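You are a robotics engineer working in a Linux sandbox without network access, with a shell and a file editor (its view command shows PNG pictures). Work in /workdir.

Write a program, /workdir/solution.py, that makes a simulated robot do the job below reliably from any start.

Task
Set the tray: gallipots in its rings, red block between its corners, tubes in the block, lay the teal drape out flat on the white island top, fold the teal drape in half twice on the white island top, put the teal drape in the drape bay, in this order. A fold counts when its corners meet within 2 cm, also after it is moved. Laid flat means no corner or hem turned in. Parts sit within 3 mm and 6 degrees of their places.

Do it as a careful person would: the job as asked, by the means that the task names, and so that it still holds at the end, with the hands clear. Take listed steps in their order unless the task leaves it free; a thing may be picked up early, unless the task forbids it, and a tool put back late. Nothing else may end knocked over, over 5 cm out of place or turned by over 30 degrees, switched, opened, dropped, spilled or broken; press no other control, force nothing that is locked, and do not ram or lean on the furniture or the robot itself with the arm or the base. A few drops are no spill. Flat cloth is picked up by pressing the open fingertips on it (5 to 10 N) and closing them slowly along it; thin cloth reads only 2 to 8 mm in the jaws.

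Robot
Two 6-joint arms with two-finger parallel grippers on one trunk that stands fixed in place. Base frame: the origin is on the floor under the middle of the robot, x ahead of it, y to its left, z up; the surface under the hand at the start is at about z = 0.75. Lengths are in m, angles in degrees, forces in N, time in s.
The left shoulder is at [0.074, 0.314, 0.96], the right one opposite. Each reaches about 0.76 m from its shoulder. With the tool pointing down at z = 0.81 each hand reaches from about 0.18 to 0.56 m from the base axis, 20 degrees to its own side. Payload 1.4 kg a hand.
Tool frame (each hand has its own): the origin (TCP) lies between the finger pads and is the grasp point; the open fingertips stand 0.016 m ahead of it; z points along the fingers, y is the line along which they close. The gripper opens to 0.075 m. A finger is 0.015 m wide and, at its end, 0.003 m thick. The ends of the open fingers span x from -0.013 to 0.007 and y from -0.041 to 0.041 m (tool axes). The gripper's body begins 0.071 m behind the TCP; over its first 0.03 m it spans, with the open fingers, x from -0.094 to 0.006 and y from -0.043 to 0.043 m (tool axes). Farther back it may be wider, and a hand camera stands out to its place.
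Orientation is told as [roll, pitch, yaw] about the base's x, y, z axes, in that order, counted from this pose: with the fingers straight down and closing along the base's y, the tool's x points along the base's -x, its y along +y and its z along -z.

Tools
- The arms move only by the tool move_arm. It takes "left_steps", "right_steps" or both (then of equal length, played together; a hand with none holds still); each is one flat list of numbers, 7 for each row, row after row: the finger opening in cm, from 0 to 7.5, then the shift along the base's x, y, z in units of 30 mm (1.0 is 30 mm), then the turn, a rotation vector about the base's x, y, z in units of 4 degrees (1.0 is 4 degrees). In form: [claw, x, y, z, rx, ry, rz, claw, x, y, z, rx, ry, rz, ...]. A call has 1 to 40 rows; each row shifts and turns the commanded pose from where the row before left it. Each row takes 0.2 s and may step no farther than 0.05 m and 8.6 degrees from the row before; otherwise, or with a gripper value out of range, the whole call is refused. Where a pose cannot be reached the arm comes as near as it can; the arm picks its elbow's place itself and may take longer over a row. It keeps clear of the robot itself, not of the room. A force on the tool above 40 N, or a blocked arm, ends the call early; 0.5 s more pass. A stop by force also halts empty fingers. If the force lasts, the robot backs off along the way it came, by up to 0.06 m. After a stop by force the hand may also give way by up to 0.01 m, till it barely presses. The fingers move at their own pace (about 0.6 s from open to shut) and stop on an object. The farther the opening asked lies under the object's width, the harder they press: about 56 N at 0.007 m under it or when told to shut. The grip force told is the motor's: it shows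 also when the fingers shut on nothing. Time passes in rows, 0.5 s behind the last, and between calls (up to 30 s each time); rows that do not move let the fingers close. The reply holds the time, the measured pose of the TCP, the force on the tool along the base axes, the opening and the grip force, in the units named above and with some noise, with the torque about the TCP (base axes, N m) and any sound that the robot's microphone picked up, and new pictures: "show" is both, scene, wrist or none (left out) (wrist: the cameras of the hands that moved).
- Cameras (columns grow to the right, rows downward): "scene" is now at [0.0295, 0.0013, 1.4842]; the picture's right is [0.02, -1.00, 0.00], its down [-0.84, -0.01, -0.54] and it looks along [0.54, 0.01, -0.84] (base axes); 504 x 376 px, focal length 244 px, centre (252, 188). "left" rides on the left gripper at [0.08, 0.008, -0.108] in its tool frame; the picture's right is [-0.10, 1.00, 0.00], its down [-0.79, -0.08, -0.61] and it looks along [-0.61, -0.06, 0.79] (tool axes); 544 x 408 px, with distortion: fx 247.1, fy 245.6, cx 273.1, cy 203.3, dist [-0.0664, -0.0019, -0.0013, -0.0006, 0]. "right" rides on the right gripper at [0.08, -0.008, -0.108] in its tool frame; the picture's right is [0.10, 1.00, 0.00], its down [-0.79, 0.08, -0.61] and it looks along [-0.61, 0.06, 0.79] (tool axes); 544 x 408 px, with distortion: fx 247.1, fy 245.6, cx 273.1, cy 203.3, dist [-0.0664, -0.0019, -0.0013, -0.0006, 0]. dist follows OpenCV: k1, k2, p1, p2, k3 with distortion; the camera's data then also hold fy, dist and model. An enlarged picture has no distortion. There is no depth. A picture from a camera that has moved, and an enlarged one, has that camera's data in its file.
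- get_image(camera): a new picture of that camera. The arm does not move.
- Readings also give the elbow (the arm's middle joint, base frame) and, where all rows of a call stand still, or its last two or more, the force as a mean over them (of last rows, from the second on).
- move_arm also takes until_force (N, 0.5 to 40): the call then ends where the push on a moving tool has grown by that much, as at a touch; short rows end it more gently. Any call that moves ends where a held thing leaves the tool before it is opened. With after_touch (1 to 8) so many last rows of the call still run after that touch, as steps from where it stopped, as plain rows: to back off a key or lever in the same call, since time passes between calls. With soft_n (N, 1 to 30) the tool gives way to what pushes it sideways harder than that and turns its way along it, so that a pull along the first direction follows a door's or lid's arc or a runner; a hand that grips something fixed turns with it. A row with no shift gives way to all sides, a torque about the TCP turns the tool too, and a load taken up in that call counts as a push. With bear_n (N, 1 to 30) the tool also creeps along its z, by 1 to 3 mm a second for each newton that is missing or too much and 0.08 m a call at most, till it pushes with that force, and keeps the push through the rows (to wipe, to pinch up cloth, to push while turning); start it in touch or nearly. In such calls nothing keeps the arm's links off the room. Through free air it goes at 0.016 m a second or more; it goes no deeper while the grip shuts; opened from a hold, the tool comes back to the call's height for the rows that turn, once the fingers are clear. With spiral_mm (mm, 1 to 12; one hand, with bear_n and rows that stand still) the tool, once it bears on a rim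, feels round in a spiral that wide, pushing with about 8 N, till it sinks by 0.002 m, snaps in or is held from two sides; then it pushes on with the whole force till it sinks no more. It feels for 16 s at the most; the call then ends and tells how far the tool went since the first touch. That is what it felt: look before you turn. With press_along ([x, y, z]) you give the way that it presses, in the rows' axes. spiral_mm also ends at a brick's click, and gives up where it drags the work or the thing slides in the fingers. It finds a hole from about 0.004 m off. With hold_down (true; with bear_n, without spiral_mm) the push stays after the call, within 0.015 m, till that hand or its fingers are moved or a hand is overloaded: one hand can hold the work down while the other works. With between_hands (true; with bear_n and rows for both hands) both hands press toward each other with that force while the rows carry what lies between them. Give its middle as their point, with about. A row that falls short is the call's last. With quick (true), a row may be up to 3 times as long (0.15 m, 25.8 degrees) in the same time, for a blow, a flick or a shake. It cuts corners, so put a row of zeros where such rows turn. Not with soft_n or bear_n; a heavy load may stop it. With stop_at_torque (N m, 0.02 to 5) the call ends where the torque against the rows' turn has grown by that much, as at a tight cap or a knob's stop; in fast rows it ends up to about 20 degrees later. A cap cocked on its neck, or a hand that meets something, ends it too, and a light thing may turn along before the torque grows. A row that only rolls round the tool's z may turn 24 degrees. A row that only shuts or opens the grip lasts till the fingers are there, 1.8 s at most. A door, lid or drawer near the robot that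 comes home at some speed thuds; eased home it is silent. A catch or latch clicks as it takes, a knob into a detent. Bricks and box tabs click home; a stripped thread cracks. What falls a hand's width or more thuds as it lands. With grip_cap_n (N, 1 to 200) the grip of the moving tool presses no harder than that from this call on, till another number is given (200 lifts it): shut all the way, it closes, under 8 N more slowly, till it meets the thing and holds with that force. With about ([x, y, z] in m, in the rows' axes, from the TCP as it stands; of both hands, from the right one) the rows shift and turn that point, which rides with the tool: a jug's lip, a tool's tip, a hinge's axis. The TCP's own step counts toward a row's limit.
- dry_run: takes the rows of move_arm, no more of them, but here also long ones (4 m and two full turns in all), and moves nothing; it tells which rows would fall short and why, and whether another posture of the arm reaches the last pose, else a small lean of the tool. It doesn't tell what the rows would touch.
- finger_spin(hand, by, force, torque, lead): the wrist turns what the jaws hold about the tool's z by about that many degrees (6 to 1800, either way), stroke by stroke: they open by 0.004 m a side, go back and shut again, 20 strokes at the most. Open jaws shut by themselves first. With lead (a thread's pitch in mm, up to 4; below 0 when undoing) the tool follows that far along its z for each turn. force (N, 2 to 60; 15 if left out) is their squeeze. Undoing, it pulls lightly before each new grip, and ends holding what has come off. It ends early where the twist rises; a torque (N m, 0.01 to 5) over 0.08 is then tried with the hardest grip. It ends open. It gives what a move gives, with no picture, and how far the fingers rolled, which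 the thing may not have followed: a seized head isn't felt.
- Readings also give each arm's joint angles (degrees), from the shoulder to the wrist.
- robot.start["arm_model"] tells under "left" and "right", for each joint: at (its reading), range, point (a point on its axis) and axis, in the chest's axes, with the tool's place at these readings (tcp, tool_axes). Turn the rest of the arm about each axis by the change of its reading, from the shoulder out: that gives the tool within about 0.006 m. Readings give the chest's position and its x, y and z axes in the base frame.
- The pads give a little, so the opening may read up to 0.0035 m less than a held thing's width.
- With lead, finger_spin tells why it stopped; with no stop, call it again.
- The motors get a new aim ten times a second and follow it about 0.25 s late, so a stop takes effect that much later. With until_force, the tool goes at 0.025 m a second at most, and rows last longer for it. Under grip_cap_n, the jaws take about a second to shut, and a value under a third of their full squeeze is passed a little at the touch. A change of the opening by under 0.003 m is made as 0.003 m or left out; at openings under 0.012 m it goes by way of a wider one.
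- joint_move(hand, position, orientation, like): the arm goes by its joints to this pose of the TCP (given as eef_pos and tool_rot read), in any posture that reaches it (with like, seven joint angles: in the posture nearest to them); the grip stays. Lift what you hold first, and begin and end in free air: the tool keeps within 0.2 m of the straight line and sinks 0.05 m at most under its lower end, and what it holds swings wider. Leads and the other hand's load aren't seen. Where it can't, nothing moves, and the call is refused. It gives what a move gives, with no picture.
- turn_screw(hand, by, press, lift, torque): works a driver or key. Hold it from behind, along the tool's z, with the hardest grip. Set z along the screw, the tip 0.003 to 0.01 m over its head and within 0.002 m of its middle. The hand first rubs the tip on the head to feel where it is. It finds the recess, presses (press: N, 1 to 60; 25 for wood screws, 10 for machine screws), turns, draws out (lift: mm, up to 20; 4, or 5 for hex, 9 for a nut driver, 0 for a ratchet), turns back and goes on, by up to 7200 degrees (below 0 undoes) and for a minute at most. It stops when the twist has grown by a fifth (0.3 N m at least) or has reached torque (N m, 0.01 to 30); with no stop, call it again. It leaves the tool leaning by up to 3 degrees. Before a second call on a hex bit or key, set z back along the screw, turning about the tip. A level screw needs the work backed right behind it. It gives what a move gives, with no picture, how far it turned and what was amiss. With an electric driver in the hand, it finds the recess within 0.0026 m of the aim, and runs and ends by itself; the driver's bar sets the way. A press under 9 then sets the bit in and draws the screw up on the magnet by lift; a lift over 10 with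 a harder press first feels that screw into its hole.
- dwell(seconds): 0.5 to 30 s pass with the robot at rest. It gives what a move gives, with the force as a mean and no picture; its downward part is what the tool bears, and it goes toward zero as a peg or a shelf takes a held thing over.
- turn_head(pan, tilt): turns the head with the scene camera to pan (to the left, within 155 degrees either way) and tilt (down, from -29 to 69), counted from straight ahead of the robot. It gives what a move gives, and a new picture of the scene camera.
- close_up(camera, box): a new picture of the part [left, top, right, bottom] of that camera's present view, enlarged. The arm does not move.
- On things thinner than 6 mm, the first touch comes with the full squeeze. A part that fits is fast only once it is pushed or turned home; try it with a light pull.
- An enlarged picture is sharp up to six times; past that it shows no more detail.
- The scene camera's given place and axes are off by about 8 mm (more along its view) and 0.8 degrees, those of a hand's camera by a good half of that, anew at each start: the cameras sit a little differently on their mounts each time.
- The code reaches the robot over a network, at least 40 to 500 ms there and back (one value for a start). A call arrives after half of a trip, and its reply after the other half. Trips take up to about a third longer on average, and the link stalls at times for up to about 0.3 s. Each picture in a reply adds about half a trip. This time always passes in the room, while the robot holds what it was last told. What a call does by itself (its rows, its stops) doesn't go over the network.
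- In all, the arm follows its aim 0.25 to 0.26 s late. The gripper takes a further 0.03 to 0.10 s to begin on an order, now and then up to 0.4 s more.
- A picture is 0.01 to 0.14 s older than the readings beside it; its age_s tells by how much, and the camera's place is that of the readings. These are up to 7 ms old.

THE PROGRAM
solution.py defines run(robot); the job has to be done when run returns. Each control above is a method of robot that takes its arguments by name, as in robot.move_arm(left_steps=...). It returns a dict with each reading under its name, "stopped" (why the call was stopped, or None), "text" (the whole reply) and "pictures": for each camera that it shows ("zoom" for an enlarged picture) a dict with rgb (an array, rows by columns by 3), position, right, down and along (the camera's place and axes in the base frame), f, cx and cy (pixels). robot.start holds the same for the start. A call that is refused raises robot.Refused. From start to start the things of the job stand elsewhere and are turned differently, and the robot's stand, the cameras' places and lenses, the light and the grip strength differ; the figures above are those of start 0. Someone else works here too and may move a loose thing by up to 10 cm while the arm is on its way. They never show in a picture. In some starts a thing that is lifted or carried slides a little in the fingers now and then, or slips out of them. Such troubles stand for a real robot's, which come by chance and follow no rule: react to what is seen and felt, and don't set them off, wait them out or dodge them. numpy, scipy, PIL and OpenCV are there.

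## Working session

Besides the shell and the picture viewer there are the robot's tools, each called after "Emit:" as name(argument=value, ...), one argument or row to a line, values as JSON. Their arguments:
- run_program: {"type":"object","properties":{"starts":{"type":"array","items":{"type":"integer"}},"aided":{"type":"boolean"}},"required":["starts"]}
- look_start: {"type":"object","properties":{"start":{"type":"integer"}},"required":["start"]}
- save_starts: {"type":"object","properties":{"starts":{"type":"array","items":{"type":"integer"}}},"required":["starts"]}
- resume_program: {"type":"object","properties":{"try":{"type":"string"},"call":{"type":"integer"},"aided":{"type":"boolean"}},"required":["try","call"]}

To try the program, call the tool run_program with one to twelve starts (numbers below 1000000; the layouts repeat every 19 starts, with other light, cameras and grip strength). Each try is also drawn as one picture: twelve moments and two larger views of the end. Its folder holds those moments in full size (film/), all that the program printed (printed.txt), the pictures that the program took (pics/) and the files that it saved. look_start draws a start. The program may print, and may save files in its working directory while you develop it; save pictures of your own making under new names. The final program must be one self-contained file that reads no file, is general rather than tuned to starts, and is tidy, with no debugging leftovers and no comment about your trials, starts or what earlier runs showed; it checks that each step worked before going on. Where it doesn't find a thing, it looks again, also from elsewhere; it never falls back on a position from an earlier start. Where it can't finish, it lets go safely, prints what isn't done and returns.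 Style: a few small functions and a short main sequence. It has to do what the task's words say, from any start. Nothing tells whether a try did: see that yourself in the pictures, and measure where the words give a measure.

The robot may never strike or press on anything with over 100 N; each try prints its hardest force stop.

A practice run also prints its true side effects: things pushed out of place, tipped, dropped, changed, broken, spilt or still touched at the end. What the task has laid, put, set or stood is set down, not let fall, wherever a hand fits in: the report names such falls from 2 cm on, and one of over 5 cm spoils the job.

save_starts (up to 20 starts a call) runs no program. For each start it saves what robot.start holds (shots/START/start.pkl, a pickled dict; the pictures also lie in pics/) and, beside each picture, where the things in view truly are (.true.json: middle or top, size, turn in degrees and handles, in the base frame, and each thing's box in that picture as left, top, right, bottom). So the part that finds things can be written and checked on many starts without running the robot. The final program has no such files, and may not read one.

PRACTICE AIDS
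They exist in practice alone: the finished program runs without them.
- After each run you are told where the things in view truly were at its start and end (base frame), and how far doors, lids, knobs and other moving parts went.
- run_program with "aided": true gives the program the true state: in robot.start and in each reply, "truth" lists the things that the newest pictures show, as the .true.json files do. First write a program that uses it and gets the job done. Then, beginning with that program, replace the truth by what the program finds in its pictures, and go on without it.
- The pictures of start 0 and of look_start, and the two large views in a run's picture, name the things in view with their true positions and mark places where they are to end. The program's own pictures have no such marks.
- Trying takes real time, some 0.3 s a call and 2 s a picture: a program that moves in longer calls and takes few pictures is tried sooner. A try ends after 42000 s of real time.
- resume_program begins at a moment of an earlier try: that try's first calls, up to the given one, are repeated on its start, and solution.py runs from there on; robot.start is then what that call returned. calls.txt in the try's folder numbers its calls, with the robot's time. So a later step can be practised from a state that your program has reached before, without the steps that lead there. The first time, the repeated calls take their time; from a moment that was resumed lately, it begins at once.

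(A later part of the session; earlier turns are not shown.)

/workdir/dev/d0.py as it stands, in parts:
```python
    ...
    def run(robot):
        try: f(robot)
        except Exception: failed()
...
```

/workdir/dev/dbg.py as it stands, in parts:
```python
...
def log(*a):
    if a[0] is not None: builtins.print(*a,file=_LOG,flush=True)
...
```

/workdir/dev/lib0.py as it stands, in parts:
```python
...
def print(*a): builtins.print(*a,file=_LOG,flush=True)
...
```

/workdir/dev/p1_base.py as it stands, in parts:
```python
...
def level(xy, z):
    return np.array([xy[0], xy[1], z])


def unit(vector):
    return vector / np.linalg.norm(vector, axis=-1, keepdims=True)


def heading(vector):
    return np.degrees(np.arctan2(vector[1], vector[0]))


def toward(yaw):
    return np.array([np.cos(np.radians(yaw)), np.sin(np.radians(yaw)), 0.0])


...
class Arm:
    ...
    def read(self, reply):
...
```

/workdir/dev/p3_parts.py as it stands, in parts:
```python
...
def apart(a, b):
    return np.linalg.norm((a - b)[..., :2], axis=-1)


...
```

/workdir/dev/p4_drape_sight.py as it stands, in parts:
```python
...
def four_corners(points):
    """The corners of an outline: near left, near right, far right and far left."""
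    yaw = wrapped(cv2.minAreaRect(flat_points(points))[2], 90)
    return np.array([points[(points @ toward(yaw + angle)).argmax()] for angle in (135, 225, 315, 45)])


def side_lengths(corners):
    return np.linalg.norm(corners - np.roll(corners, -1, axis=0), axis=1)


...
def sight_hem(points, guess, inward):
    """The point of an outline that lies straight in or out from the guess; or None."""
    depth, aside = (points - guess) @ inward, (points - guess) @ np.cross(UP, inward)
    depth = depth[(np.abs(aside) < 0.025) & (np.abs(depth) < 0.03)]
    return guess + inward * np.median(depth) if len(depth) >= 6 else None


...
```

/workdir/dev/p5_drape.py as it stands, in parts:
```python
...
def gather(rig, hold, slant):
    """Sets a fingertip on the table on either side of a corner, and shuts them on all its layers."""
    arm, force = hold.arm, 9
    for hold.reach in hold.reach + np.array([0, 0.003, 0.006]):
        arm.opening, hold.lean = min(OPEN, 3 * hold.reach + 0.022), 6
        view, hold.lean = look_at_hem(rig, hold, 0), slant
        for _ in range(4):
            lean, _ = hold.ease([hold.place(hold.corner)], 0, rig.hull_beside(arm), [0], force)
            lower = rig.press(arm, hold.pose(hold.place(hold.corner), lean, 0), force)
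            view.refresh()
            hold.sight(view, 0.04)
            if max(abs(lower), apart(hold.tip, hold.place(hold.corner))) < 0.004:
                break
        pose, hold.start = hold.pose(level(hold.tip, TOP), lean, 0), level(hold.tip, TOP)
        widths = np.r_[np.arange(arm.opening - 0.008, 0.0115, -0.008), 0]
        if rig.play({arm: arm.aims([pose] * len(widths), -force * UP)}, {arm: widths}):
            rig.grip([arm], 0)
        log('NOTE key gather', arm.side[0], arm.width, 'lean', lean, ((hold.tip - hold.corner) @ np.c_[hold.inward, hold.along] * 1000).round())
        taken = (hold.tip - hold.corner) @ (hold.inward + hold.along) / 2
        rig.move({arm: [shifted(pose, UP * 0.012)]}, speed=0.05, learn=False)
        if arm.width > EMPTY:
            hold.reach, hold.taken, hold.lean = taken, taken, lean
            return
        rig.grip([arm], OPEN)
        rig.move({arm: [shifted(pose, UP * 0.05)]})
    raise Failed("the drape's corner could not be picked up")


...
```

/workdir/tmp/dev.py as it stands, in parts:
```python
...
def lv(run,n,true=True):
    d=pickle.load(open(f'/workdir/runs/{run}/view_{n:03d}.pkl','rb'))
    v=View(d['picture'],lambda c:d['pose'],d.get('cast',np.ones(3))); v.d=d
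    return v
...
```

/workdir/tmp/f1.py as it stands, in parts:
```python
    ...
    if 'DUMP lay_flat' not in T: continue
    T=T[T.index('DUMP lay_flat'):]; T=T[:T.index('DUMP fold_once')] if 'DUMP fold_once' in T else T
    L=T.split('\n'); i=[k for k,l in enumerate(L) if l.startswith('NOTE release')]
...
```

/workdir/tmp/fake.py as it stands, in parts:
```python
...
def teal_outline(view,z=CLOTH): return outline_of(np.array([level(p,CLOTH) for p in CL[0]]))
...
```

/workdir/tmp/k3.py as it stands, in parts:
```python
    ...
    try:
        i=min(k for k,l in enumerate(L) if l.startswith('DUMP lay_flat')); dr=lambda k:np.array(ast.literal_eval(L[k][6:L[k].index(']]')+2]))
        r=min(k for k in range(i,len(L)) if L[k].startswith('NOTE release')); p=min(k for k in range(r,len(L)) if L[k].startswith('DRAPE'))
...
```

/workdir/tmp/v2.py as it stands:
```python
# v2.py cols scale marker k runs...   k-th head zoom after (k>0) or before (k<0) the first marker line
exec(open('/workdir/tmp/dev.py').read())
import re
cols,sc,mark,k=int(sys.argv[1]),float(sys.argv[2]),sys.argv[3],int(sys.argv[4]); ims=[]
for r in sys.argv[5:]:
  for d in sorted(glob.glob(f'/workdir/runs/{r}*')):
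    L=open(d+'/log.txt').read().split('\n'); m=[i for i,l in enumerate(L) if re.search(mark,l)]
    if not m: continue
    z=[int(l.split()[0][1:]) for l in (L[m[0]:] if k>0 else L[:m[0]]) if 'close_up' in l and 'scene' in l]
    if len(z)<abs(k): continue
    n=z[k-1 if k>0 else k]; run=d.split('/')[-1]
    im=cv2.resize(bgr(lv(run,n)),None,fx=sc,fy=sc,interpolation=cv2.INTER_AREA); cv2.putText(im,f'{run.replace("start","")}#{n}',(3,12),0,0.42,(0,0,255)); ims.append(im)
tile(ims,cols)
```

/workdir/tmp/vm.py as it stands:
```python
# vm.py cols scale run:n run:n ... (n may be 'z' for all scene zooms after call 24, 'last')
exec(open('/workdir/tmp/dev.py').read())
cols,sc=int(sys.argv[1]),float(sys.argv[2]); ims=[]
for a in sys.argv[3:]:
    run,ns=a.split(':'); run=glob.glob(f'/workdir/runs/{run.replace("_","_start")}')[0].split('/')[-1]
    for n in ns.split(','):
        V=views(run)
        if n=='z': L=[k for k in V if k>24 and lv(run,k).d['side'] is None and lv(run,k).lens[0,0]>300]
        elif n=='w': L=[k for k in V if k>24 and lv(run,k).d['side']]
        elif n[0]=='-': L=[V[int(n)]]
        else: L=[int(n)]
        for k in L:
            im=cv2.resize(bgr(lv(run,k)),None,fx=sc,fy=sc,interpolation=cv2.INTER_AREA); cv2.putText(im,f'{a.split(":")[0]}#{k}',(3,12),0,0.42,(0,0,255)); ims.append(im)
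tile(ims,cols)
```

```bash
cd /workdir && cat > tmp/t5.py <<'EOF'
exec(open('/workdir/tmp/dev.py').read())
import re
# for each turn: where the fingers pressed relative to the strip, and the z of both at start and end
for r in sys.argv[1:]:
  for d in sorted(glob.glob(f'/workdir/runs/{r}*')):
    L=open(d+'/log.txt').read().split('\n'); run=d.split('/')[-1]
    m=[i for i,l in enumerate(L) if l.startswith('DUMP fold_once')]
    if not m: continue
    C=[l for l in L[m[0]:] if l.startswith('#')]
    z=[int(l.split()[0][1:]) for l in C if 'close_up' in l]
    both=[i for i,l in enumerate(C) if '| l' in l and '| r' in l][0]
    at=lambda l,s:np.array([float(x) for x in re.search(rf'\| {s} n=\d+ at \[([^\]]*)\]',l).group(1).split()])
    l0=at([l for l in C[:both] if '| l' in l][-1],'l'); r0=at([l for l in C[:both] if '| r' in l][-1],'r')
    l1,r1=at(C[both],'l'),at(C[both],'r')
    p=teal_outline(lv(run,z[0])); c=four_corners(p)
    tip=l0+0.008*unit(level(l0-[0.06,0.3,0],0)); h=sight_hem(p,tip-[0.025,0,0],toward(0))
    c1=four_corners(teal_outline(lv(run,z[1])))
    print(run.replace('start',''),'from crease',None if h is None else round((tip-h)[0]*1000),'sides',(side_lengths(c)*1000).round(),'Lz',l0[2],round((l1-l0)[2]*1000,1),'Rz',r0[2],round((r1-r0)[2]*1000,1),'dist',round(1000*(apart(l1,r1)-apart(l0,r0))),'after',((side_lengths(c1)-[.206,.353,.206,.353])*1000).round())
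EOF
python3 tmp/t5.py 100 101 104
```

```text
100_37 from crease 39 sides [360. 206. 351. 209.] Lz 0.7685 -6.0 Rz 0.7688 -1.1 dist -8 after [-33.  12.  -2.  11.]
100_38 from crease 34 sides [364. 204. 352. 203.] Lz 0.7687 -7.3 Rz 0.7687 -0.5 dist 1 after [-32.  16.  -4.   6.]
100_41 from crease 31 sides [363. 210. 349. 201.] Lz 0.766 -5.0 Rz 0.7652 4.1 dist -6 after [-36.  19.  -7.   7.]
100_46 from crease 34 sides [362. 205. 342. 206.] Lz 0.7683 -5.2 Rz 0.7684 -0.9 dist -12 after [-1.  1. -7.  1.]
100_47 from crease 27 sides [363. 205. 350. 201.] Lz 0.7651 -2.7 Rz 0.7673 -0.3 dist -11 after [-16.  15.  -8.   8.]
100_51 from crease 31 sides [362. 205. 356. 209.] Lz 0.7692 -7.4 Rz 0.7662 1.3 dist -2 after [-7. 14. -2.  1.]
100_52 from crease 28 sides [357. 207. 350. 202.] Lz 0.7685 -4.2 Rz 0.7665 0.8 dist -13 after [-38.   9.  -7.   7.]
100_54 from crease 28 sides [364. 205. 352. 192.] Lz 0.7684 -5.8 Rz 0.769 -1.1 dist -7 after [-14.  17.  -3.  -7.]
100_55 from crease 31 sides [363. 207. 351. 194.] Lz 0.7691 -6.3 Rz 0.7667 0.5 dist -10 after [-10.  15. -21.  -6.]
101_57 from crease 29 sides [364. 205. 351. 193.] Lz 0.7692 -7.7 Rz 0.7684 -0.1 dist -10 after [-12.   3. -15.   4.]
101_58 from crease 29 sides [361. 206. 352. 193.] Lz 0.7692 -6.6 Rz 0.7666 0.8 dist -6 after [ -5.  13. -15.   6.]
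101_59 from crease 32 sides [363. 204. 351. 204.] Lz 0.7651 -3.4 Rz 0.7667 0.0 dist -9 after [-1. 15. -6.  9.]
101_61 from crease 30 sides [361. 206. 351. 193.] Lz 0.7684 -5.5 Rz 0.7682 -1.5 dist -5 after [-18.   8.  -5.  -3.]
101_62 from crease 30 sides [362. 207. 347. 193.] Lz 0.7692 -7.3 Rz 0.7699 -2.2 dist -3 after [-6. 15. -9.  2.]
101_63 from crease 26 sides [361. 209. 353. 194.] Lz 0.7683 -4.5 Rz 0.7676 0.2 dist -4 after [-4.  7. -8. 11.]
101_64 from crease 24 sides [357. 211. 351. 199.] Lz 0.7669 -3.4 Rz 0.768 -0.1 dist -10 after [-26.  17.  -7.   8.]
101_66 from crease 23 sides [356. 211. 353. 197.] Lz 0.7662 -4.3 Rz 0.7664 0.6 dist -6 after [ -5.  16. -13.   8.]
101_67 from crease 28 sides [355. 211. 351. 202.] Lz 0.7682 -3.4 Rz 0.7656 2.0 dist -8 after [-4. 10. -5.  8.]
101_68 from crease 29 sides [356. 210. 347. 214.] Lz 0.7658 -5.6 Rz 0.7665 1.4 dist -9 after [-6.  3. -1.  8.]
104_25 from crease 38 sides [362. 206. 352. 210.] Lz 0.7688 -5.4 Rz 0.7667 1.6 dist -10 after [-45.   7.  -1.  -6.]
104_43 from crease 34 sides [363. 207. 348. 205.] Lz 0.7687 -7.3 Rz 0.7691 -1.4 dist -5 after [-0.  8. -7.  1.]
104_60 from crease 23 sides [363. 208. 353. 197.] Lz 0.7656 -4.3 Rz 0.7662 2.9 dist -5 after [-43.  17.  -8.   6.]
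104_63 from crease 33 sides [362. 206. 345. 202.] Lz 0.7688 -5.4 Rz 0.7684 -0.6 dist -7 after [-9. 12. -7.  1.]
104_65 from crease 36 sides [362. 207. 348. 209.] Lz 0.7691 -5.9 Rz 0.7682 -1.2 dist -5 after [-1.  8. -5.  6.]
104_69 from crease 35 sides [361. 200. 351. 216.] Lz 0.7692 -6.9 Rz 0.7687 -0.9 dist -5 after [-1.  6.  3. -3.]
104_70 from crease 35 sides [363. 205. 353. 210.] Lz 0.7689 -7.3 Rz 0.767 0.6 dist -5 after [-43.  11.  -2.   6.]
104_71 from crease 31 sides [362. 204. 353. 206.] Lz 0.7656 -2.7 Rz 0.7672 -0.1 dist -7 after [-7. 10. -6.  7.]
104_72 from crease 30 sides [363. 204. 351. 205.] Lz 0.7662 -3.6 Rz 0.7659 1.6 dist -11 after [ -3.   4. -11.   7.]
104_73 from crease 38 sides [362. 205. 350. 213.] Lz 0.7683 -5.4 Rz 0.7691 -0.8 dist -13 after [ -19.    8.  -22. -113.]
104_74 from crease 34 sides [363. 205. 350. 212.] Lz 0.7689 -5.3 Rz 0.766 1.5 dist -6 after [-10.  16.  -1.  -3.]
```

View /workdir/runs/104_start73/film/10_189s.png

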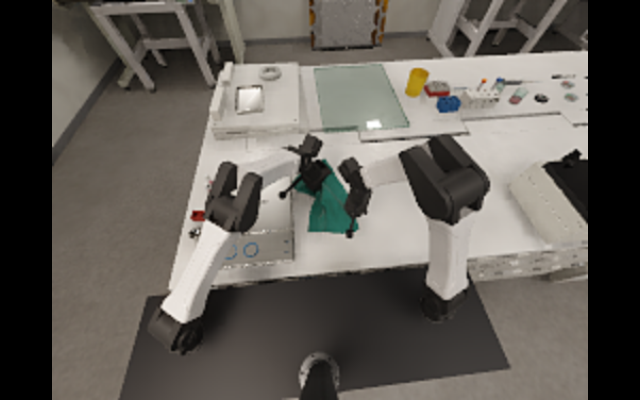

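```bash
cd /workdir && cat > tmp/t6.py <<'EOF'
exec(open('/workdir/tmp/dev.py').read())
import re
ims=[]
for r in sys.argv[1:]:
  for d in sorted(glob.glob(f'/workdir/runs/{r}*')):
    L=open(d+'/log.txt').read().split('\n'); run=d.split('/')[-1]
    m=[i for i,l in enumerate(L) if l.startswith('DUMP fold_once')] or [0]
    g=[i for i,l in enumerate(L) if 'key gather' in l] or [len(L)]
    z=[int(l.split()[0][1:]) for l in L[m[0]:g[0]] if 'close_up' in l and 'scene' in l][1:]
    if m==[0] and 'DUMP lay_flat' not in '\n'.join(L) and not L[0].startswith('#9') and not L[0].startswith('#1'): continue
    o=[]
    for n in z[-3:]:
        c=four_corners(teal_outline(lv(run,n))); o.append(f"{((side_lengths(c)-[.206,.353,.206,.353])*1000).round().astype(int)} yaw {heading(c[2]+c[3]-c[0]-c[1]):.0f} A{(c[0,:2]*1000).round().astype(int)}")
    print(run.replace('start',''),int(run.split('start')[1])%19,*o[:1],*o[-1:])
EOF
python3 tmp/t6.py 100 101 104
```

```text
100_37 18 [-33  12  -2  11] yaw 6 A[310 -30] [-2 16  2 14] yaw 1 A[444 -77]
100_38 0 [-32  16  -4   6] yaw 2 A[318  -9] [-12  28  -4   8] yaw -12 A[450 -57]
100_41 3 [-36  19  -7   7] yaw 6 A[305  26] [-6 23 -6  7] yaw 2 A[430 -82]
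100_46 8 [-1  1 -7  1] yaw 1 A[322   6] [-2  3 -6  5] yaw -3 A[ 420 -106]
100_47 9 [-16  15  -8   8] yaw -3 A[ 324 -103] [-7 18 -7 14] yaw -7 A[ 430 -126]
100_51 13 [-7 14 -2  1] yaw -1 A[324  55] [-8 18 -2  5] yaw -16 A[451 -62]
100_52 14 [-38   9  -7   7] yaw 3 A[ 312 -124] [-16  12  -7   9] yaw 2 A[ 402 -129]
100_54 16 [-14  17  -3  -7] yaw -4 A[337  -1] [-13  20  -2   3] yaw -22 A[473 -54]
100_55 17 [-10  15 -21  -6] yaw 0 A[330   8] [-11  16 -21  -3] yaw -5 A[427 -97]
101_57 0 [-12   3 -15   4] yaw -0 A[323   6] [-12  11 -15   8] yaw -10 A[444 -86]
101_58 1 [ -5  13 -15   6] yaw 0 A[316   2] [ -6  28 -11  12] yaw -14 A[441 -73]
101_59 2 [-1 15 -6  9] yaw -2 A[327 -44] [-1 17 -3 11] yaw -7 A[ 437 -103]
101_61 4 [-18   8  -5  -3] yaw 6 A[313 -65] [-17  25  -9  11] yaw -1 A[435 -84]
101_62 5 [-6 15 -9  2] yaw 2 A[317  50] [-5 20 -8 10] yaw -6 A[447 -89]
101_63 6 [-4  7 -8 11] yaw -1 A[320  49] [-4 11 -9 14] yaw -6 A[439 -99]
101_64 7 [-26  17  -7   8] yaw 3 A[310  30] [-4 21 -9  9] yaw -5 A[452 -69]
101_66 9 [ -5  16 -13   8] yaw -1 A[ 317 -102] [ -5  21 -13  14] yaw -6 A[ 424 -129]
101_67 10 [-4 10 -5  8] yaw -2 A[321 -52] [-6 15 -5 13] yaw -9 A[447 -98]
101_68 11 [-6  3 -1  8] yaw 1 A[310  46] [-5 12  2 10] yaw -9 A[435 -81]
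104_25 6 [-45   7  -1  -6] yaw 7 A[320  17] [-45   7  -1  -6] yaw 7 A[320  17]
104_43 5 [ 0  8 -7  1] yaw 1 A[322  54] [-13  25  -7  10] yaw -18 A[470 -58]
104_60 3 [-43  17  -8   6] yaw 8 A[304  20] [-43  17  -8   6] yaw 8 A[304  20]
104_63 6 [-9 12 -7  1] yaw -1 A[327  57] [-11  15  -8   4] yaw -13 A[464 -74]
104_65 8 [-1  8 -5  6] yaw 0 A[322   4] [-3 11 -6 12] yaw -4 A[ 426 -103]
104_69 12 [-1  6  3 -3] yaw 1 A[321  56] [-3  8  9 -5] yaw -3 A[412 -99]
104_70 13 [-43  11  -2   6] yaw 2 A[315  24] [-43  11  -2   6] yaw 2 A[315  24]
104_71 14 [-7 10 -6  7] yaw -3 A[326 -88] [-7 15 -2 13] yaw -4 A[ 405 -135]
104_72 15 [ -3   4 -11   7] yaw -4 A[ 332 -101] [-15  16  -9   8] yaw -4 A[ 397 -145]
104_73 16 [ -19    8  -22 -113] yaw 12 A[355   0] [ -19    8  -22 -113] yaw 12 A[355   0]
104_74 17 [-10  16  -1  -3] yaw 1 A[321   4] [-12  22  -2   2] yaw -3 A[ 420 -101]
```

```bash
cd /workdir && python3 tmp/f4.py 104 101; sed -n '/DUMP turn_strip/,/DUMP fold_again/p' runs/104_start63/log.txt | grep -v '^#' | cut -c1-260
```

```text
104_43 (36 B0 [ 6 -4  8] seen-C [ -7 -10] tip-seen [30 19  9] dB [10  1 26] dC [ 8  2 26] | preC-D [-10   0  45] A -9 post [ 3 -2]
104_63 (36 B0 [ 9 -6 17] seen-C [-9 -9] tip-seen [32 22 11] dB [ 12 -11  26] dC [ 7  0 27] | preC-D [-12  -8  45] A -5 post [22  8]
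104_65 (36 B0 [  4 -10   9] seen-C [-2 -7] tip-seen [28 20  8] dB [  6 -13  25] dC [ 5 -6 24] | preC-D [-20 -13  46] A -14 post [ 1 -9]
104_69 (36 B0 [-5 -7  2] seen-C [-3 -4] tip-seen [36 15  9] dB [  3 -11  31] dC [ 9 -5 27] | preC-D [-28  -3  44] A -19 post [-7  0]
104_71 (36 B0 [ 1  2 16] seen-C [-12   3] tip-seen [29 17  8] dB [ 5 -7 23] dC [ 4 -2 21] | preC-D [-20  -7  44] A -8 post [ 0 -8]
104_72 (36 B0 [ 1 -6 15] seen-C [-17 -11] tip-seen [31 16  5] dB [  5 -15  25] dC [ 6 -4 23] | preC-D [-20   6  49] A -12 post [-2 -2]
104_74 (36 B0 [ 3 -1 16] seen-C [3 3] tip-seen [29 20  7] dB [  6 -11  24] dC [ 5 -5 23] | preC-D [-29 -10  49] A -18 post [-7 -9]
101_57 (36 B0 [ 2 -3 13] seen-C [-2 -7] tip-seen [31 17  6] dB [ 3 -8 28] dC [ 4 -7 24] | preC-D [-30 -10  47] A -4 post [-10 -11]
101_58 (36 B0 [ 3  6 17] seen-C [ -8 -15] tip-seen [29 17  5] dB [ 3 -1 26] dC [ 4 -4 23] | preC-D [-29 -11  38] A -8 post [-16 -15]
101_59 (36 B0 [ 1 -4 11] seen-C [ 9 -4] tip-seen [33 20 10] dB [ 9 -8 30] dC [ 9 -7 27] | preC-D [-29 -10  50] A -6 post [ -5 -11]
101_61 (36 B0 [ 5 -4 11] seen-C [-6  2] tip-seen [30 20  8] dB [ 9 -4 24] dC [10 -6 21] | preC-D [-35 -18  43] A -11 post [-12 -16]
101_62 (36 B0 [ 9  6 15] seen-C [-10  -7] tip-seen [31 19  8] dB [10  6 21] dC [ 5 -2 23] | preC-D [-17  -1  49] A -4 post [5 0]
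101_64 (36 B0 [ 3  5 10] seen-C [-13 -13] tip-seen [29 19  8] dB [ 8  9 26] dC [ 7  4 26] | preC-D [-21   6  48] A 0 post [-6 -2]
101_66 (36 B0 [ 5  3 10] seen-C [ -4 -11] tip-seen [30 21 11] dB [10  3 26] dC [ 8  1 26] | preC-D [-19  -1  47] A 6 post [4 2]
101_67 (36 B0 [ 1  6 12] seen-C [-14 -12] tip-seen [31 21  8] dB [ 7  5 28] dC [ 6  1 26] | preC-D [-17   1  45] A -2 post [-2  0]
101_68 (36 B0 [-4  6 10] seen-C [ 0 -4] tip-seen [33 20  8] dB [ 0  4 30] dC [ 6 -2 25] | preC-D [-22  -5  51] A -16 post [ 0 -4]
DUMP turn_strip at call 102
NOTE key gather l 0.0025 lean 30 [ 8. 10.]
PEEK 122
NOTE trace r (18, 54) [393, -253]
NOTE trace in [168, 38, 40] (36, 54)
PEEKE 128
PEEKC 130
NOTE key traced r 0.0025
PEEKW 132
DRAPE [[750, -330, 755], [406, -268, 777], [404, -257, 778], [746, -327, 751]] {'top_z': 0.831, 'lies_open': 0.46}
NOTE t [[4, -3, 4], [2, -11, -1]] max 11
DRAPE [[726, -338, 757], [426, -268, 798], [425, -260, 809], [722, -333, 751]] {'top_z': 0.824, 'lies_open': 0.43}
NOTE release [([455, -100, 765], 'took', [9, 9], 'z', [0.26, -0.45, -0.85], 'y', [0.86, 0.5, -0.01])]
DRAPE [[726, -338, 757], [426, -269, 798], [425, -262, 809], [722, -333, 751]] {'top_z': 0.826, 'lies_open': 0.44}
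NOTE g [[4, -5, 6], [1, -7, -11]] max 13
PEEK 142
NOTE trace l (24, 54) [446, -85]
NOTE trace in [154, 15, 48] (36, 54)
PEEKE 148
PEEKC 150
NOTE key traced l 0.0023
PEEKW 152
DRAPE [[722, -337, 758], [424, -269, 799], [423, -262, 810], [719, -332, 751]] {'top_z': 0.825, 'lies_open': 0.45}
NOTE t [[3, -5, 7], [1, -7, -11]] max 13
NOTE free right ([-6, 40], [-3, -7])
NOTE free left None
NOTE free right ([1, 2], [-3, -6])
NOTE free left ([-21, 9], [32, 187])
NOTE free right ([-1, 0], [-3, -5])
NOTE free left ([0, 0], [32, 187])
NOTE key felt l 20
NOTE key felt [0, 0, 2]
NOTE free left ([0, -1], [33, 186])
NOTE free left ([-13, 3], [20, 189])
NOTE key again [-13, 3]
PEEKF 167
NOTE key felt r 20
NOTE key felt [0, 0, -7]
NOTE free right ([-1, -2], [0, -5])
NOTE free right ([-7, -5], [-7, -10])
NOTE key again [-7, -5]
PEEKF 173
DRAPE [[427, -223, 753], [403, -231, 787], [410, -222, 796], [423, -217, 751]] {'top_z': 0.821, 'lies_open': 0.25}
NOTE release [([-44, -25, 17], 'took', [14, 23], 'z', [-0.24, -0.38, -0.89], 'y', [0.96, -0.23, -0.16]), ([-26, 28, 16], 'took', [14, 23], 'z', [-0.44, 0.53, -0.72], 'y', [-0.78, 0.18, 0.6])]
NOTE size [  5.   9. -15.   6.] 11
PEEK 183
DRAPE [[427, -223, 752], [449, -226, 751], [446, -214, 755], [423, -217, 751]] {'top_z': 0.798, 'lies_open': 0.27}
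NOTE fold_again [[4, -6, 1], [26, -9, 0], [23, 3, 4]] max 27
DUMP fold_again at call 183
```

```bash
cd /workdir && python3 tmp/vm.py 3 0.85 104_63:167,173,183 104_43:-1 && cp tmp/m.png tmp/m1.png; python3 tmp/v2.py 4 0.7 "DUMP fold_again" -1 104 101
```

```text
(no output)
```

View /workdir/tmp/m1.png

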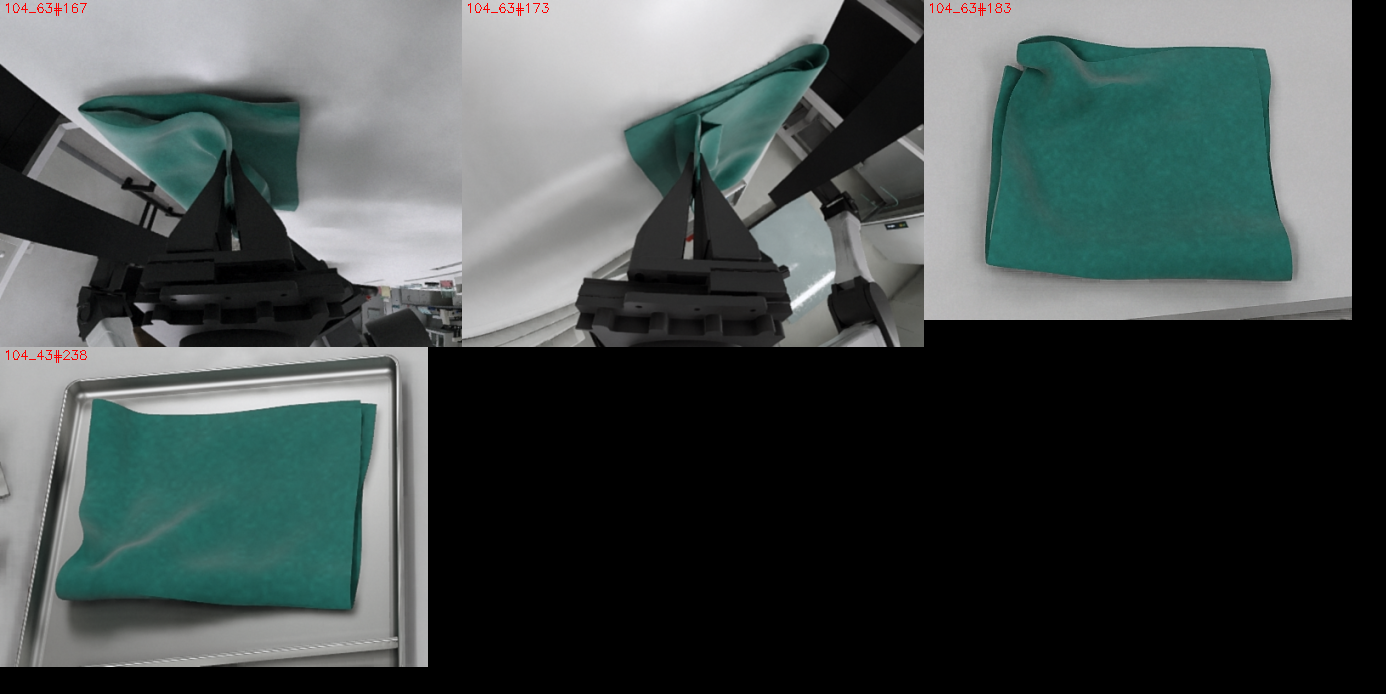

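View /workdir/tmp/m.png

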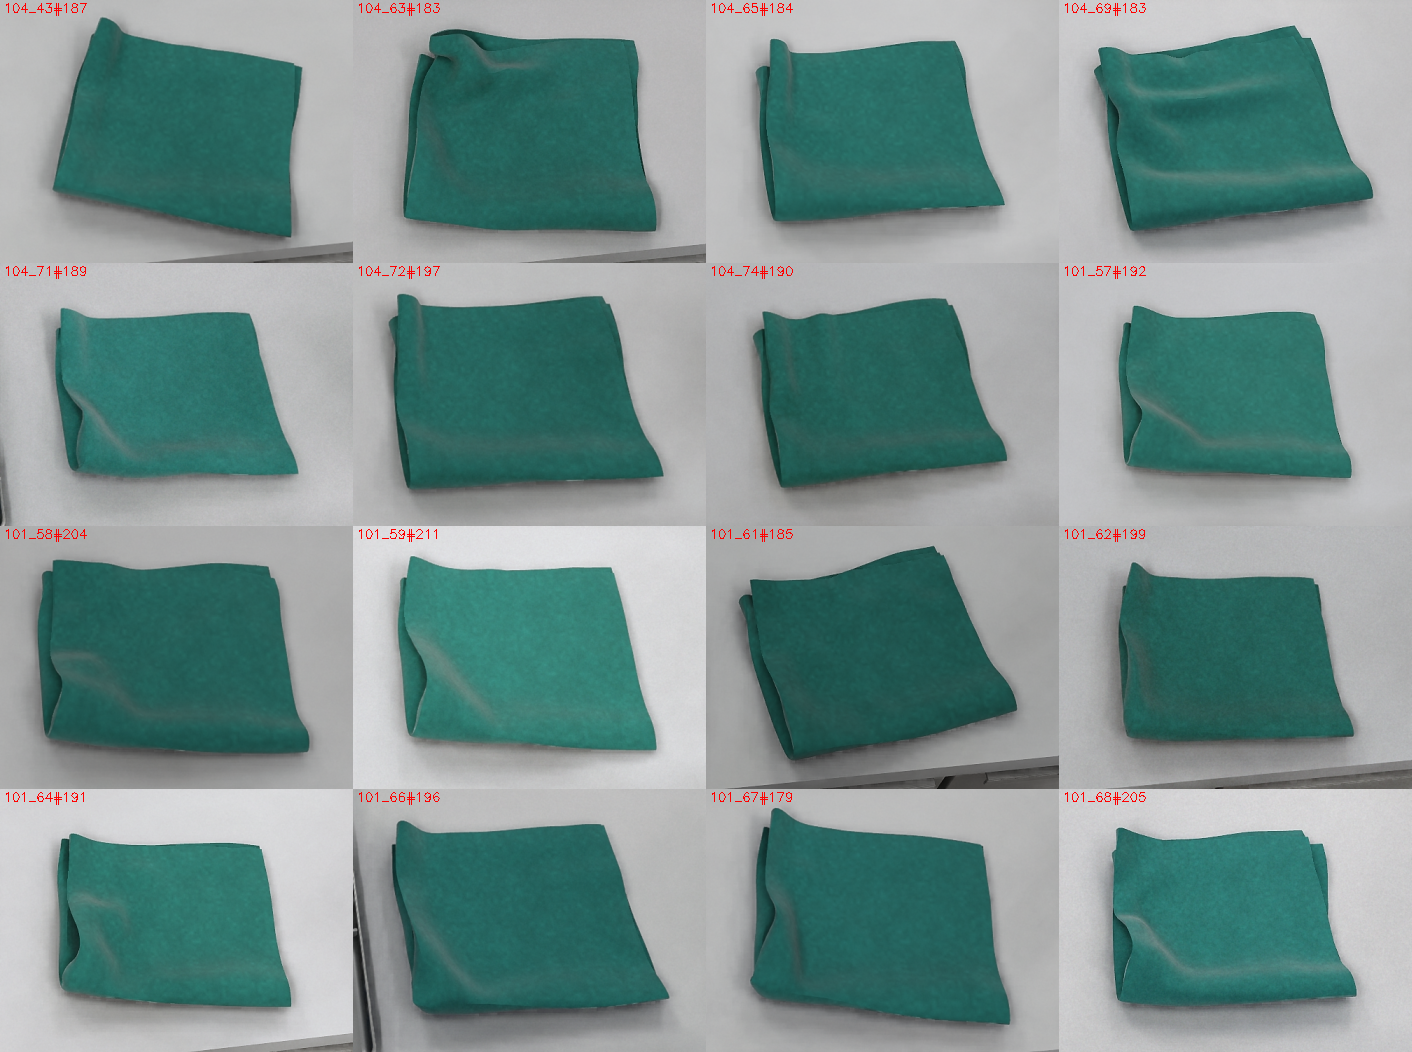

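```bash
cd /workdir && python3 tmp/vm.py 3 0.9 104_75:z; grep -v '^#' runs/104_start75/log.txt | cut -c1-200 | tail -52
```

```text
PEEKH 47
DRAPE [[289, 11, 787], [293, -332, 783], [672, -343, 751], [671, 14, 751]] {'top_z': 0.801, 'lies_open': 0.93}
NOTE release [([307, -10, 782], 'took', [38, 15], 'z', [0.52, -0.04, -0.85], 'y', [0.85, 0.02, 0.52]), ([301, -330, 779], 'took', [33, 18], 'z', [0.41, 0.03, -0.91], 'y', [0.91, -0.01, 0.41])]
PEEK 58
DRAPE [[253, 6, 751], [267, -345, 751], [673, -342, 751], [670, 14, 751]] {'top_z': 0.76, 'lies_open': 1.0}
NOTE size [-3. -3.  4.  7.] 10
NOTE key blunt [0 1 0 0]
NOTE press left 0.0039 lean 0 off 0.0019 J3 89
NOTE key obstacle l -0.006 65
NOTE scoop left 0.0022 taken 0.0384 reach 0.0139
NOTE press right 0.0016 lean 0 off -0.0034 J3 143
NOTE press right -0.0017 lean 0 off 0.0087 J3 141
NOTE press right 0.0011 lean 0 off -0.0014 J3 143
NOTE scoop right 0.002 taken 0.0351 reach 0.0149
DRAPE [[506, 6, 1163], [514, -323, 1168], [534, -342, 785], [528, 12, 790]] {'top_z': 1.173, 'lies_open': 0.11}
NOTE key hang [413, 418] C [20, -19, 35] D [22, 6, 40]
PEEKH 80
DRAPE [[293, 10, 779], [294, -324, 781], [675, -345, 751], [673, 13, 751]] {'top_z': 0.794, 'lies_open': 0.97}
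NOTE release [([309, -6, 780], 'took', [38, 14], 'z', [0.51, -0.0, -0.86], 'y', [0.86, 0.0, 0.51]), ([302, -335, 777], 'took', [35, 15], 'z', [0.5, 0.0, -0.87], 'y', [0.87, -0.01, 0.5])]
PEEK 91
DRAPE [[257, 10, 751], [270, -330, 751], [675, -345, 751], [673, 13, 751]] {'top_z': 0.765, 'lies_open': 1.0}
NOTE size [ -1. -13.   5.   7.] 11
NOTE key blunt [0 1 0 0]
NOTE press left 0.0 lean 0 off 0.0003 J3 90
NOTE key obstacle l -0.01 98
NOTE scoop left 0.0022 taken 0.0368 reach 0.0165
NOTE press right 0.0005 lean 0 off -0.0005 J3 142
NOTE scoop right 0.0018 taken 0.036 reach 0.0147
DRAPE [[507, 3, 1166], [487, -311, 1176], [528, -366, 804], [531, -9, 790]] {'top_z': 1.176, 'lies_open': 0.14}
NOTE key hang [416, 426] C [41, -55, 54] D [24, -12, 40]
PEEKH 109
DRAPE [[287, 12, 779], [277, -311, 809], [660, -356, 751], [669, 2, 751]] {'top_z': 0.809, 'lies_open': 0.97}
NOTE release [([305, -5, 779], 'took', [37, 16], 'z', [0.41, 0.0, -0.91], 'y', [0.91, 0.0, 0.41]), ([303, -335, 777], 'took', [36, 15], 'z', [0.51, 0.0, -0.86], 'y', [0.86, -0.0, 0.51])]
PEEK 120
DRAPE [[252, 10, 751], [247, -334, 751], [660, -356, 751], [669, 2, 751]] {'top_z': 0.759, 'lies_open': 1.0}
NOTE size [-9.  3.  4.  7.] 12
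NOTE key blunt [0 1 0 0]
NOTE press left 0.0001 lean 0 off -0.0 J3 92
NOTE key obstacle l -0.006 127
NOTE scoop left 0.0027 taken 0.0365 reach 0.0143
NOTE press right -0.0001 lean 0 off 0.0006 J3 147
NOTE scoop right 0.0018 taken 0.0371 reach 0.0129
DRAPE [[506, 7, 1165], [506, -319, 1171], [530, -348, 784], [524, 9, 784]] {'top_z': 1.179, 'lies_open': 0.12}
NOTE key hang [415, 421] C [24, -29, 34] D [18, 2, 34]
PEEKH 138
DRAPE [[286, 11, 780], [289, -320, 793], [676, -339, 751], [668, 19, 751]] {'top_z': 0.807, 'lies_open': 0.98}
NOTE release [([304, -4, 779], 'took', [36, 14], 'z', [0.41, -0.0, -0.91], 'y', [0.91, 0.01, 0.41]), ([305, -337, 778], 'took', [37, 13], 'z', [0.52, -0.01, -0.86], 'y', [0.86, -0.0, 0.52])]
PEEK 149
DRAPE [[253, 10, 751], [268, -333, 751], [676, -339, 751], [668, 19, 751]] {'top_z': 0.761, 'lies_open': 1.0}
NOTE size [-8. -4.  4.  6.] 13
NOTE key blunt [0 1 0 0]
NOTE FAILED Failed('the drape would not lie flat') [('run', 1856), ('attempt', 1844), ('lay_flat', 1623)]
```

View /workdir/tmp/m.png

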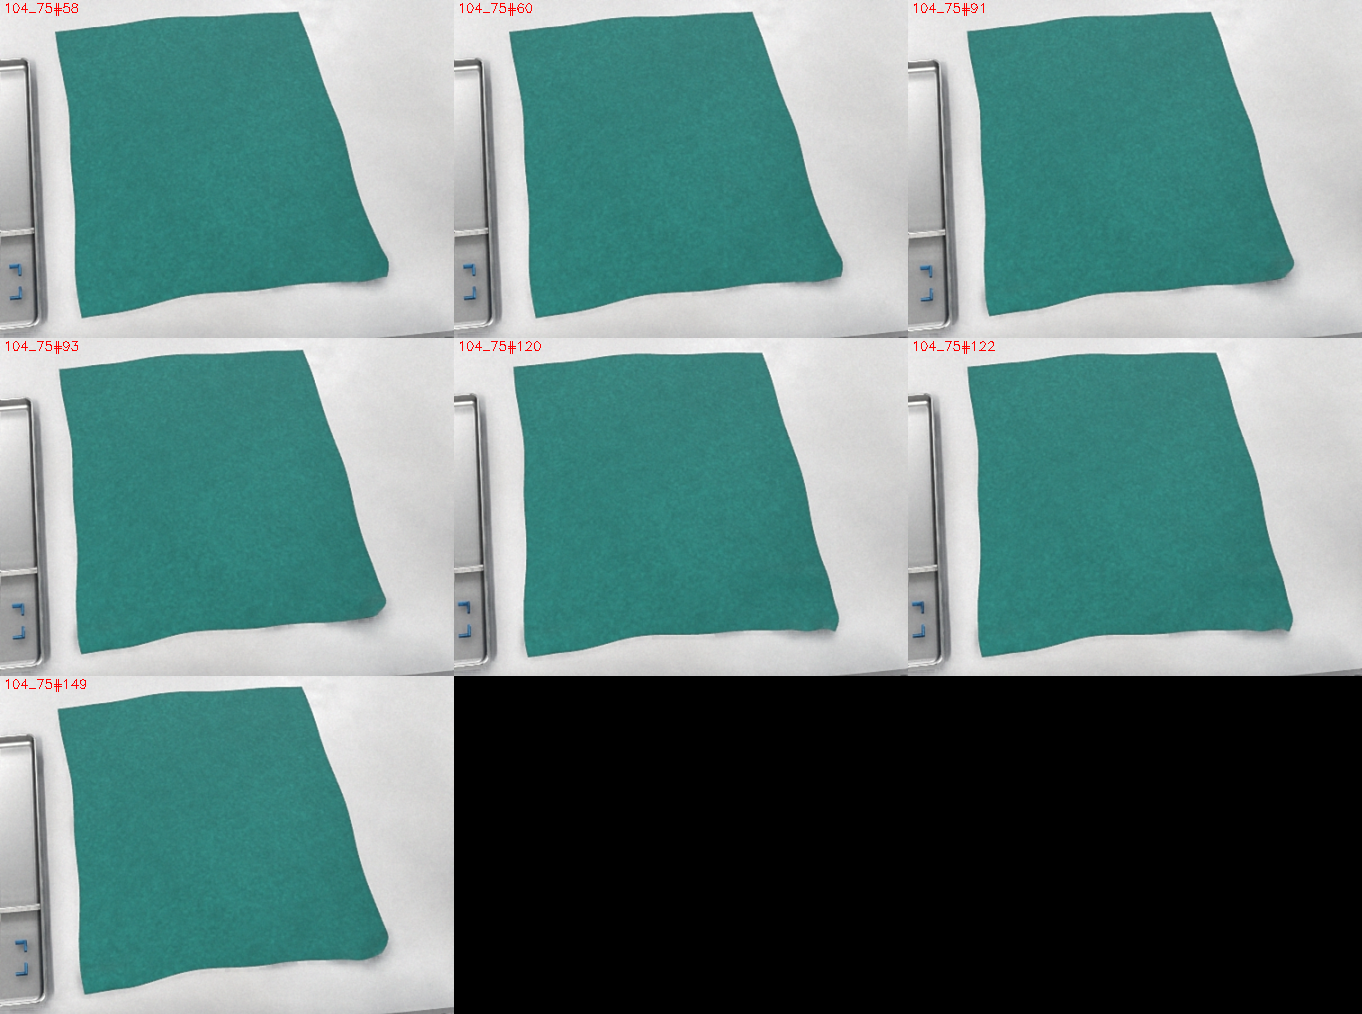

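```bash
cd /workdir && for d in runs/104_*; do echo $d $(sed -n '1,/key hang/p' $d/log.txt | grep -E 'NOTE (press|scoop)' | sed -E 's/NOTE press (.)[a-z]* ([-0-9.]*) lean ([-0-9]*) off ([-0-9.]*) J3 ([0-9]*)/\1[\2 \4 \5]/; s/NOTE scoop [a-z]* ([0-9.]*) taken ([0-9.]*) reach ([0-9.]*)/=> \2 \3;/; s/0\.0+/./g'); done; sed -n '/def press(/,/^    def [a-z_]*(self.*$/p;' dev/p1_base.py | head -60; sed -n '/def feel_top(/,/def press/p' dev/p1_base.py
```

```text
runs/104_start25 l[-.39 -.4 67] => .361 .15; r[.2 -.28 141] r[.4 .16 140] => .381 .146;
runs/104_start43 l[-.59 -.6 55] l[-.5 -.1 55] => .355 .153; r[.32 -.28 142] r[-.3 .36 141] r[.8 -.22 143] r[-.1 .1 142] => .375 .123;
runs/104_start60 l[-.41 -.3 69] l[-.13 .6 69] => .371 .19; r[.17 -.1 144] => .355 .146;
runs/104_start63 l[-.15 -.13 67] => .352 .151; r[.25 -.36 142] r[.6 .26 141] r[-.2 -.13 141] => .352 .148;
runs/104_start65 l[-.7 .27 57] l[-.15 .5 59] => .37 .156; r[.31 -.9 130] => .356 .185;
runs/104_start69 l[-.27 .5 63] => .37 .162; r[.34 -.3 128] r[.4 .12 127] => .377 .136;
runs/104_start70 l[-.14 .4 85] => .369 .152; r[.6 .4 148] => .369 .144;
runs/104_start71 l[-.66 -.5 55] l[-.5 .17 57] => .382 .127; r[.23 -.17 113] => .348 .175;
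runs/104_start72 l[-.11 .1 46] => .375 .212; r[.5 .2 83] => .367 .153;
runs/104_start73 l[-.71 .34 55] l[-.5 -.3 55] => .362 .15; r[.8 .2 131] => .367 .158;
runs/104_start74 l[-.43 .5 55] l[-.4 .8 55] => .373 .2; r[-.8 .1 131] => .375 .151;
runs/104_start75 l[-.93 .2 59] l[-.9 .11 62] => .376 .146; r[.47 .19 101] r[.4 -.22 102] r[-.5 .61 100] r[.3 -.36 102] => .329 .18;
    def press(self, arm, pose, force):
        """Presses on a surface that is expected at this pose; returns how much lower it was felt."""
        self.move({arm: [shifted(pose, UP * 0.012)]}, speed=0.1)
        stages = [(0.009, 0), (0.006, 0), (0.003, 0), (0, 0), (0, 1 / 3), (0, 2 / 3), (0, 1)]
        self.play({arm: [arm.aims([shifted(pose, UP * z)], -UP * force * part)[0] for z, part in stages]})
        lower = pose[2, 3] - arm.point[2] - force * SAG
        arm.correct_by(UP * lower)
        return lower

    def feel_top(self, arm, pose, force):
    def feel_top(self, arm, pose, force):
        """Presses till the surface is felt where it is expected."""
        for _ in range(3):
            if abs(self.press(arm, pose, force)) < 0.004:
                return

    def grip(self, arms, opening, steps=1, **options):
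        openings = {arm: np.linspace(arm.opening, opening, steps + 1)[1:] for arm in arms}
        return self.play({arm: [arm.aim] * steps for arm in arms}, openings, **options)
```

```bash
cd /workdir && python3 tmp/k3.py 104 101
```

```text
101_57 LIP | [35,13] tip[-49,-16,27]  pre[-52,-8,24] post[-60,-29,31] t[-11,7,17] e[-7,-5] | [32,16] tip[-41,24,24]  pre[-43,13,22] post[6,13,14] t[9,-5,13] e[16,0]
101_58 LIP | [33,13] tip[-47,-19,30] [-2,4] pre[-47,-11,26] post[-50,-23,42] t[-8,6,25] e[-4,-10] | [33,14] tip[-39,19,26] [5,1] pre[-46,7,27] post[-1,9,17] t[7,1,17] e[14,3]
101_59     | [33,11] tip[-48,-13,25]  pre[-50,-7,23] post[-5,-3,25] t[-1,2,23] e[1,-8] | [32,12] tip[-36,18,28]  pre[-38,5,30] post[8,5,11] t[3,-8,11] e[8,0]
101_61     | [33,13] tip[-45,-17,30]  pre[-46,-8,28] post[-25,-19,45] t[2,-2,18] e[3,-12] | [33,13] tip[-39,19,26]  pre[-40,7,26] post[8,9,12] t[8,-7,12] e[7,1]
101_62 LIP | [32,15] tip[-44,-18,26] [1,3] pre[-48,-9,23] post[-61,-17,34] t[-4,-1,16] e[-1,-6] | [32,14] tip[-38,18,29] [-2,-3] pre[-37,12,25] post[-3,15,21] t[15,4,20] e[1,7]
101_63 LIP | [34,15] tip[-48,-18,26]  pre[-53,-7,20] post[-58,-28,34] t[-9,0,14] e[0,0] | [33,15] tip[-36,21,26]  pre[-38,8,26] post[4,8,11] t[7,-3,11] e[0,0]
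101_64     | [35,18] tip[-50,-20,28] [-1,4] pre[-52,-11,23] post[-7,-2,18] t[-1,6,18] e[0,-2] | [33,13] tip[-37,17,29] [5,0] pre[-43,6,30] post[1,8,10] t[7,0,11] e[4,4]
101_66     | [34,13] tip[-49,-16,26] [1,-2] pre[-51,-6,24] post[-16,4,18] t[5,11,13] e[4,3] | [33,16] tip[-38,20,27] [6,1] pre[-44,4,29] post[-1,7,11] t[4,3,14] e[2,2]
101_67     | [35,16] tip[-49,-19,29]  pre[-50,-10,23] post[0,-3,12] t[-1,-2,10] e[-2,-3] | [34,14] tip[-39,18,27]  pre[-41,7,30] post[-1,7,13] t[5,2,14] e[1,0]
101_68 LIP | [33,15] tip[-47,-18,29] [-3,7] pre[-47,-14,26] post[-43,-25,43] t[-10,-15,13] e[-10,-16] | [33,13] tip[-38,17,25] [7,0] pre[-49,3,25] post[0,3,12] t[2,1,13] e[12,3]
104_25     | [34,13] tip[-42,-17,25]  pre[-46,-8,19] post[6,-2,17] t[0,0,0] e[0,0] | [32,16] tip[-37,17,23]  pre[-37,5,25] post[8,5,13] t[0,0,0] e[0,0]
104_43     | [37,15] tip[-42,-19,23]  pre[-45,-8,18] post[-2,-1,21] t[0,0,0] e[0,-11] | [36,14] tip[-34,16,25]  pre[-35,5,25] post[11,11,10] t[0,0,0] e[3,0]
104_60     | [37,15] tip[-43,-16,24]  pre[-57,-6,17] post[-11,2,18] t[0,0,0] e[0,0] | [36,15] tip[-39,16,23]  pre[-44,8,23] post[0,12,17] t[0,0,0] e[0,0]
104_63     | [33,15] tip[-42,-17,23]  pre[-46,-5,15] post[-14,-7,35] t[0,0,0] e[4,-6] | [33,13] tip[-40,15,23]  pre[-42,7,22] post[5,11,17] t[0,0,0] e[3,-12]
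104_65     | [34,13] tip[-42,-16,24]  pre[-46,-7,20] post[3,-4,20] t[0,0,0] e[-2,-14] | [32,14] tip[-36,16,23]  pre[-37,8,23] post[11,7,12] t[0,0,0] e[8,-7]
104_69     | [34,16] tip[-43,-19,23]  pre[-48,-8,16] post[16,-9,11] t[0,0,0] e[-6,-20] | [33,14] tip[-35,16,23]  pre[-36,6,26] post[8,-3,3] t[0,0,0] e[14,-5]
104_70     | [37,14] tip[-43,-17,23]  pre[-46,-9,20] post[10,-4,14] t[0,0,0] e[0,0] | [35,13] tip[-35,13,25]  pre[-36,1,27] post[4,4,16] t[0,0,0] e[0,0]
104_71     | [34,15] tip[-43,-17,26]  pre[-44,-10,19] post[3,-5,16] t[0,0,0] e[-3,-9] | [34,15] tip[-37,16,23]  pre[-38,3,23] post[3,4,16] t[0,0,0] e[5,-3]
104_72     | [37,14] tip[-43,-16,23]  pre[-44,-9,14] post[-1,-8,22] t[0,0,0] e[-3,-15] | [36,14] tip[-37,17,22]  pre[-39,5,24] post[3,5,17] t[0,0,0] e[7,-8]
104_73     | [34,13] tip[-43,-19,21]  pre[-46,-10,18] post[11,-2,16] t[0,0,0] e[0,0] | [33,14] tip[-37,13,25]  pre[-39,2,23] post[10,7,11] t[0,0,0] e[0,0]
104_74     | [38,14] tip[-43,-16,28]  pre[-46,-6,22] post[7,-6,20] t[0,0,0] e[-2,-18] | [35,16] tip[-37,19,23]  pre[-37,6,25] post[3,7,18] t[0,0,0] e[13,-4]
```

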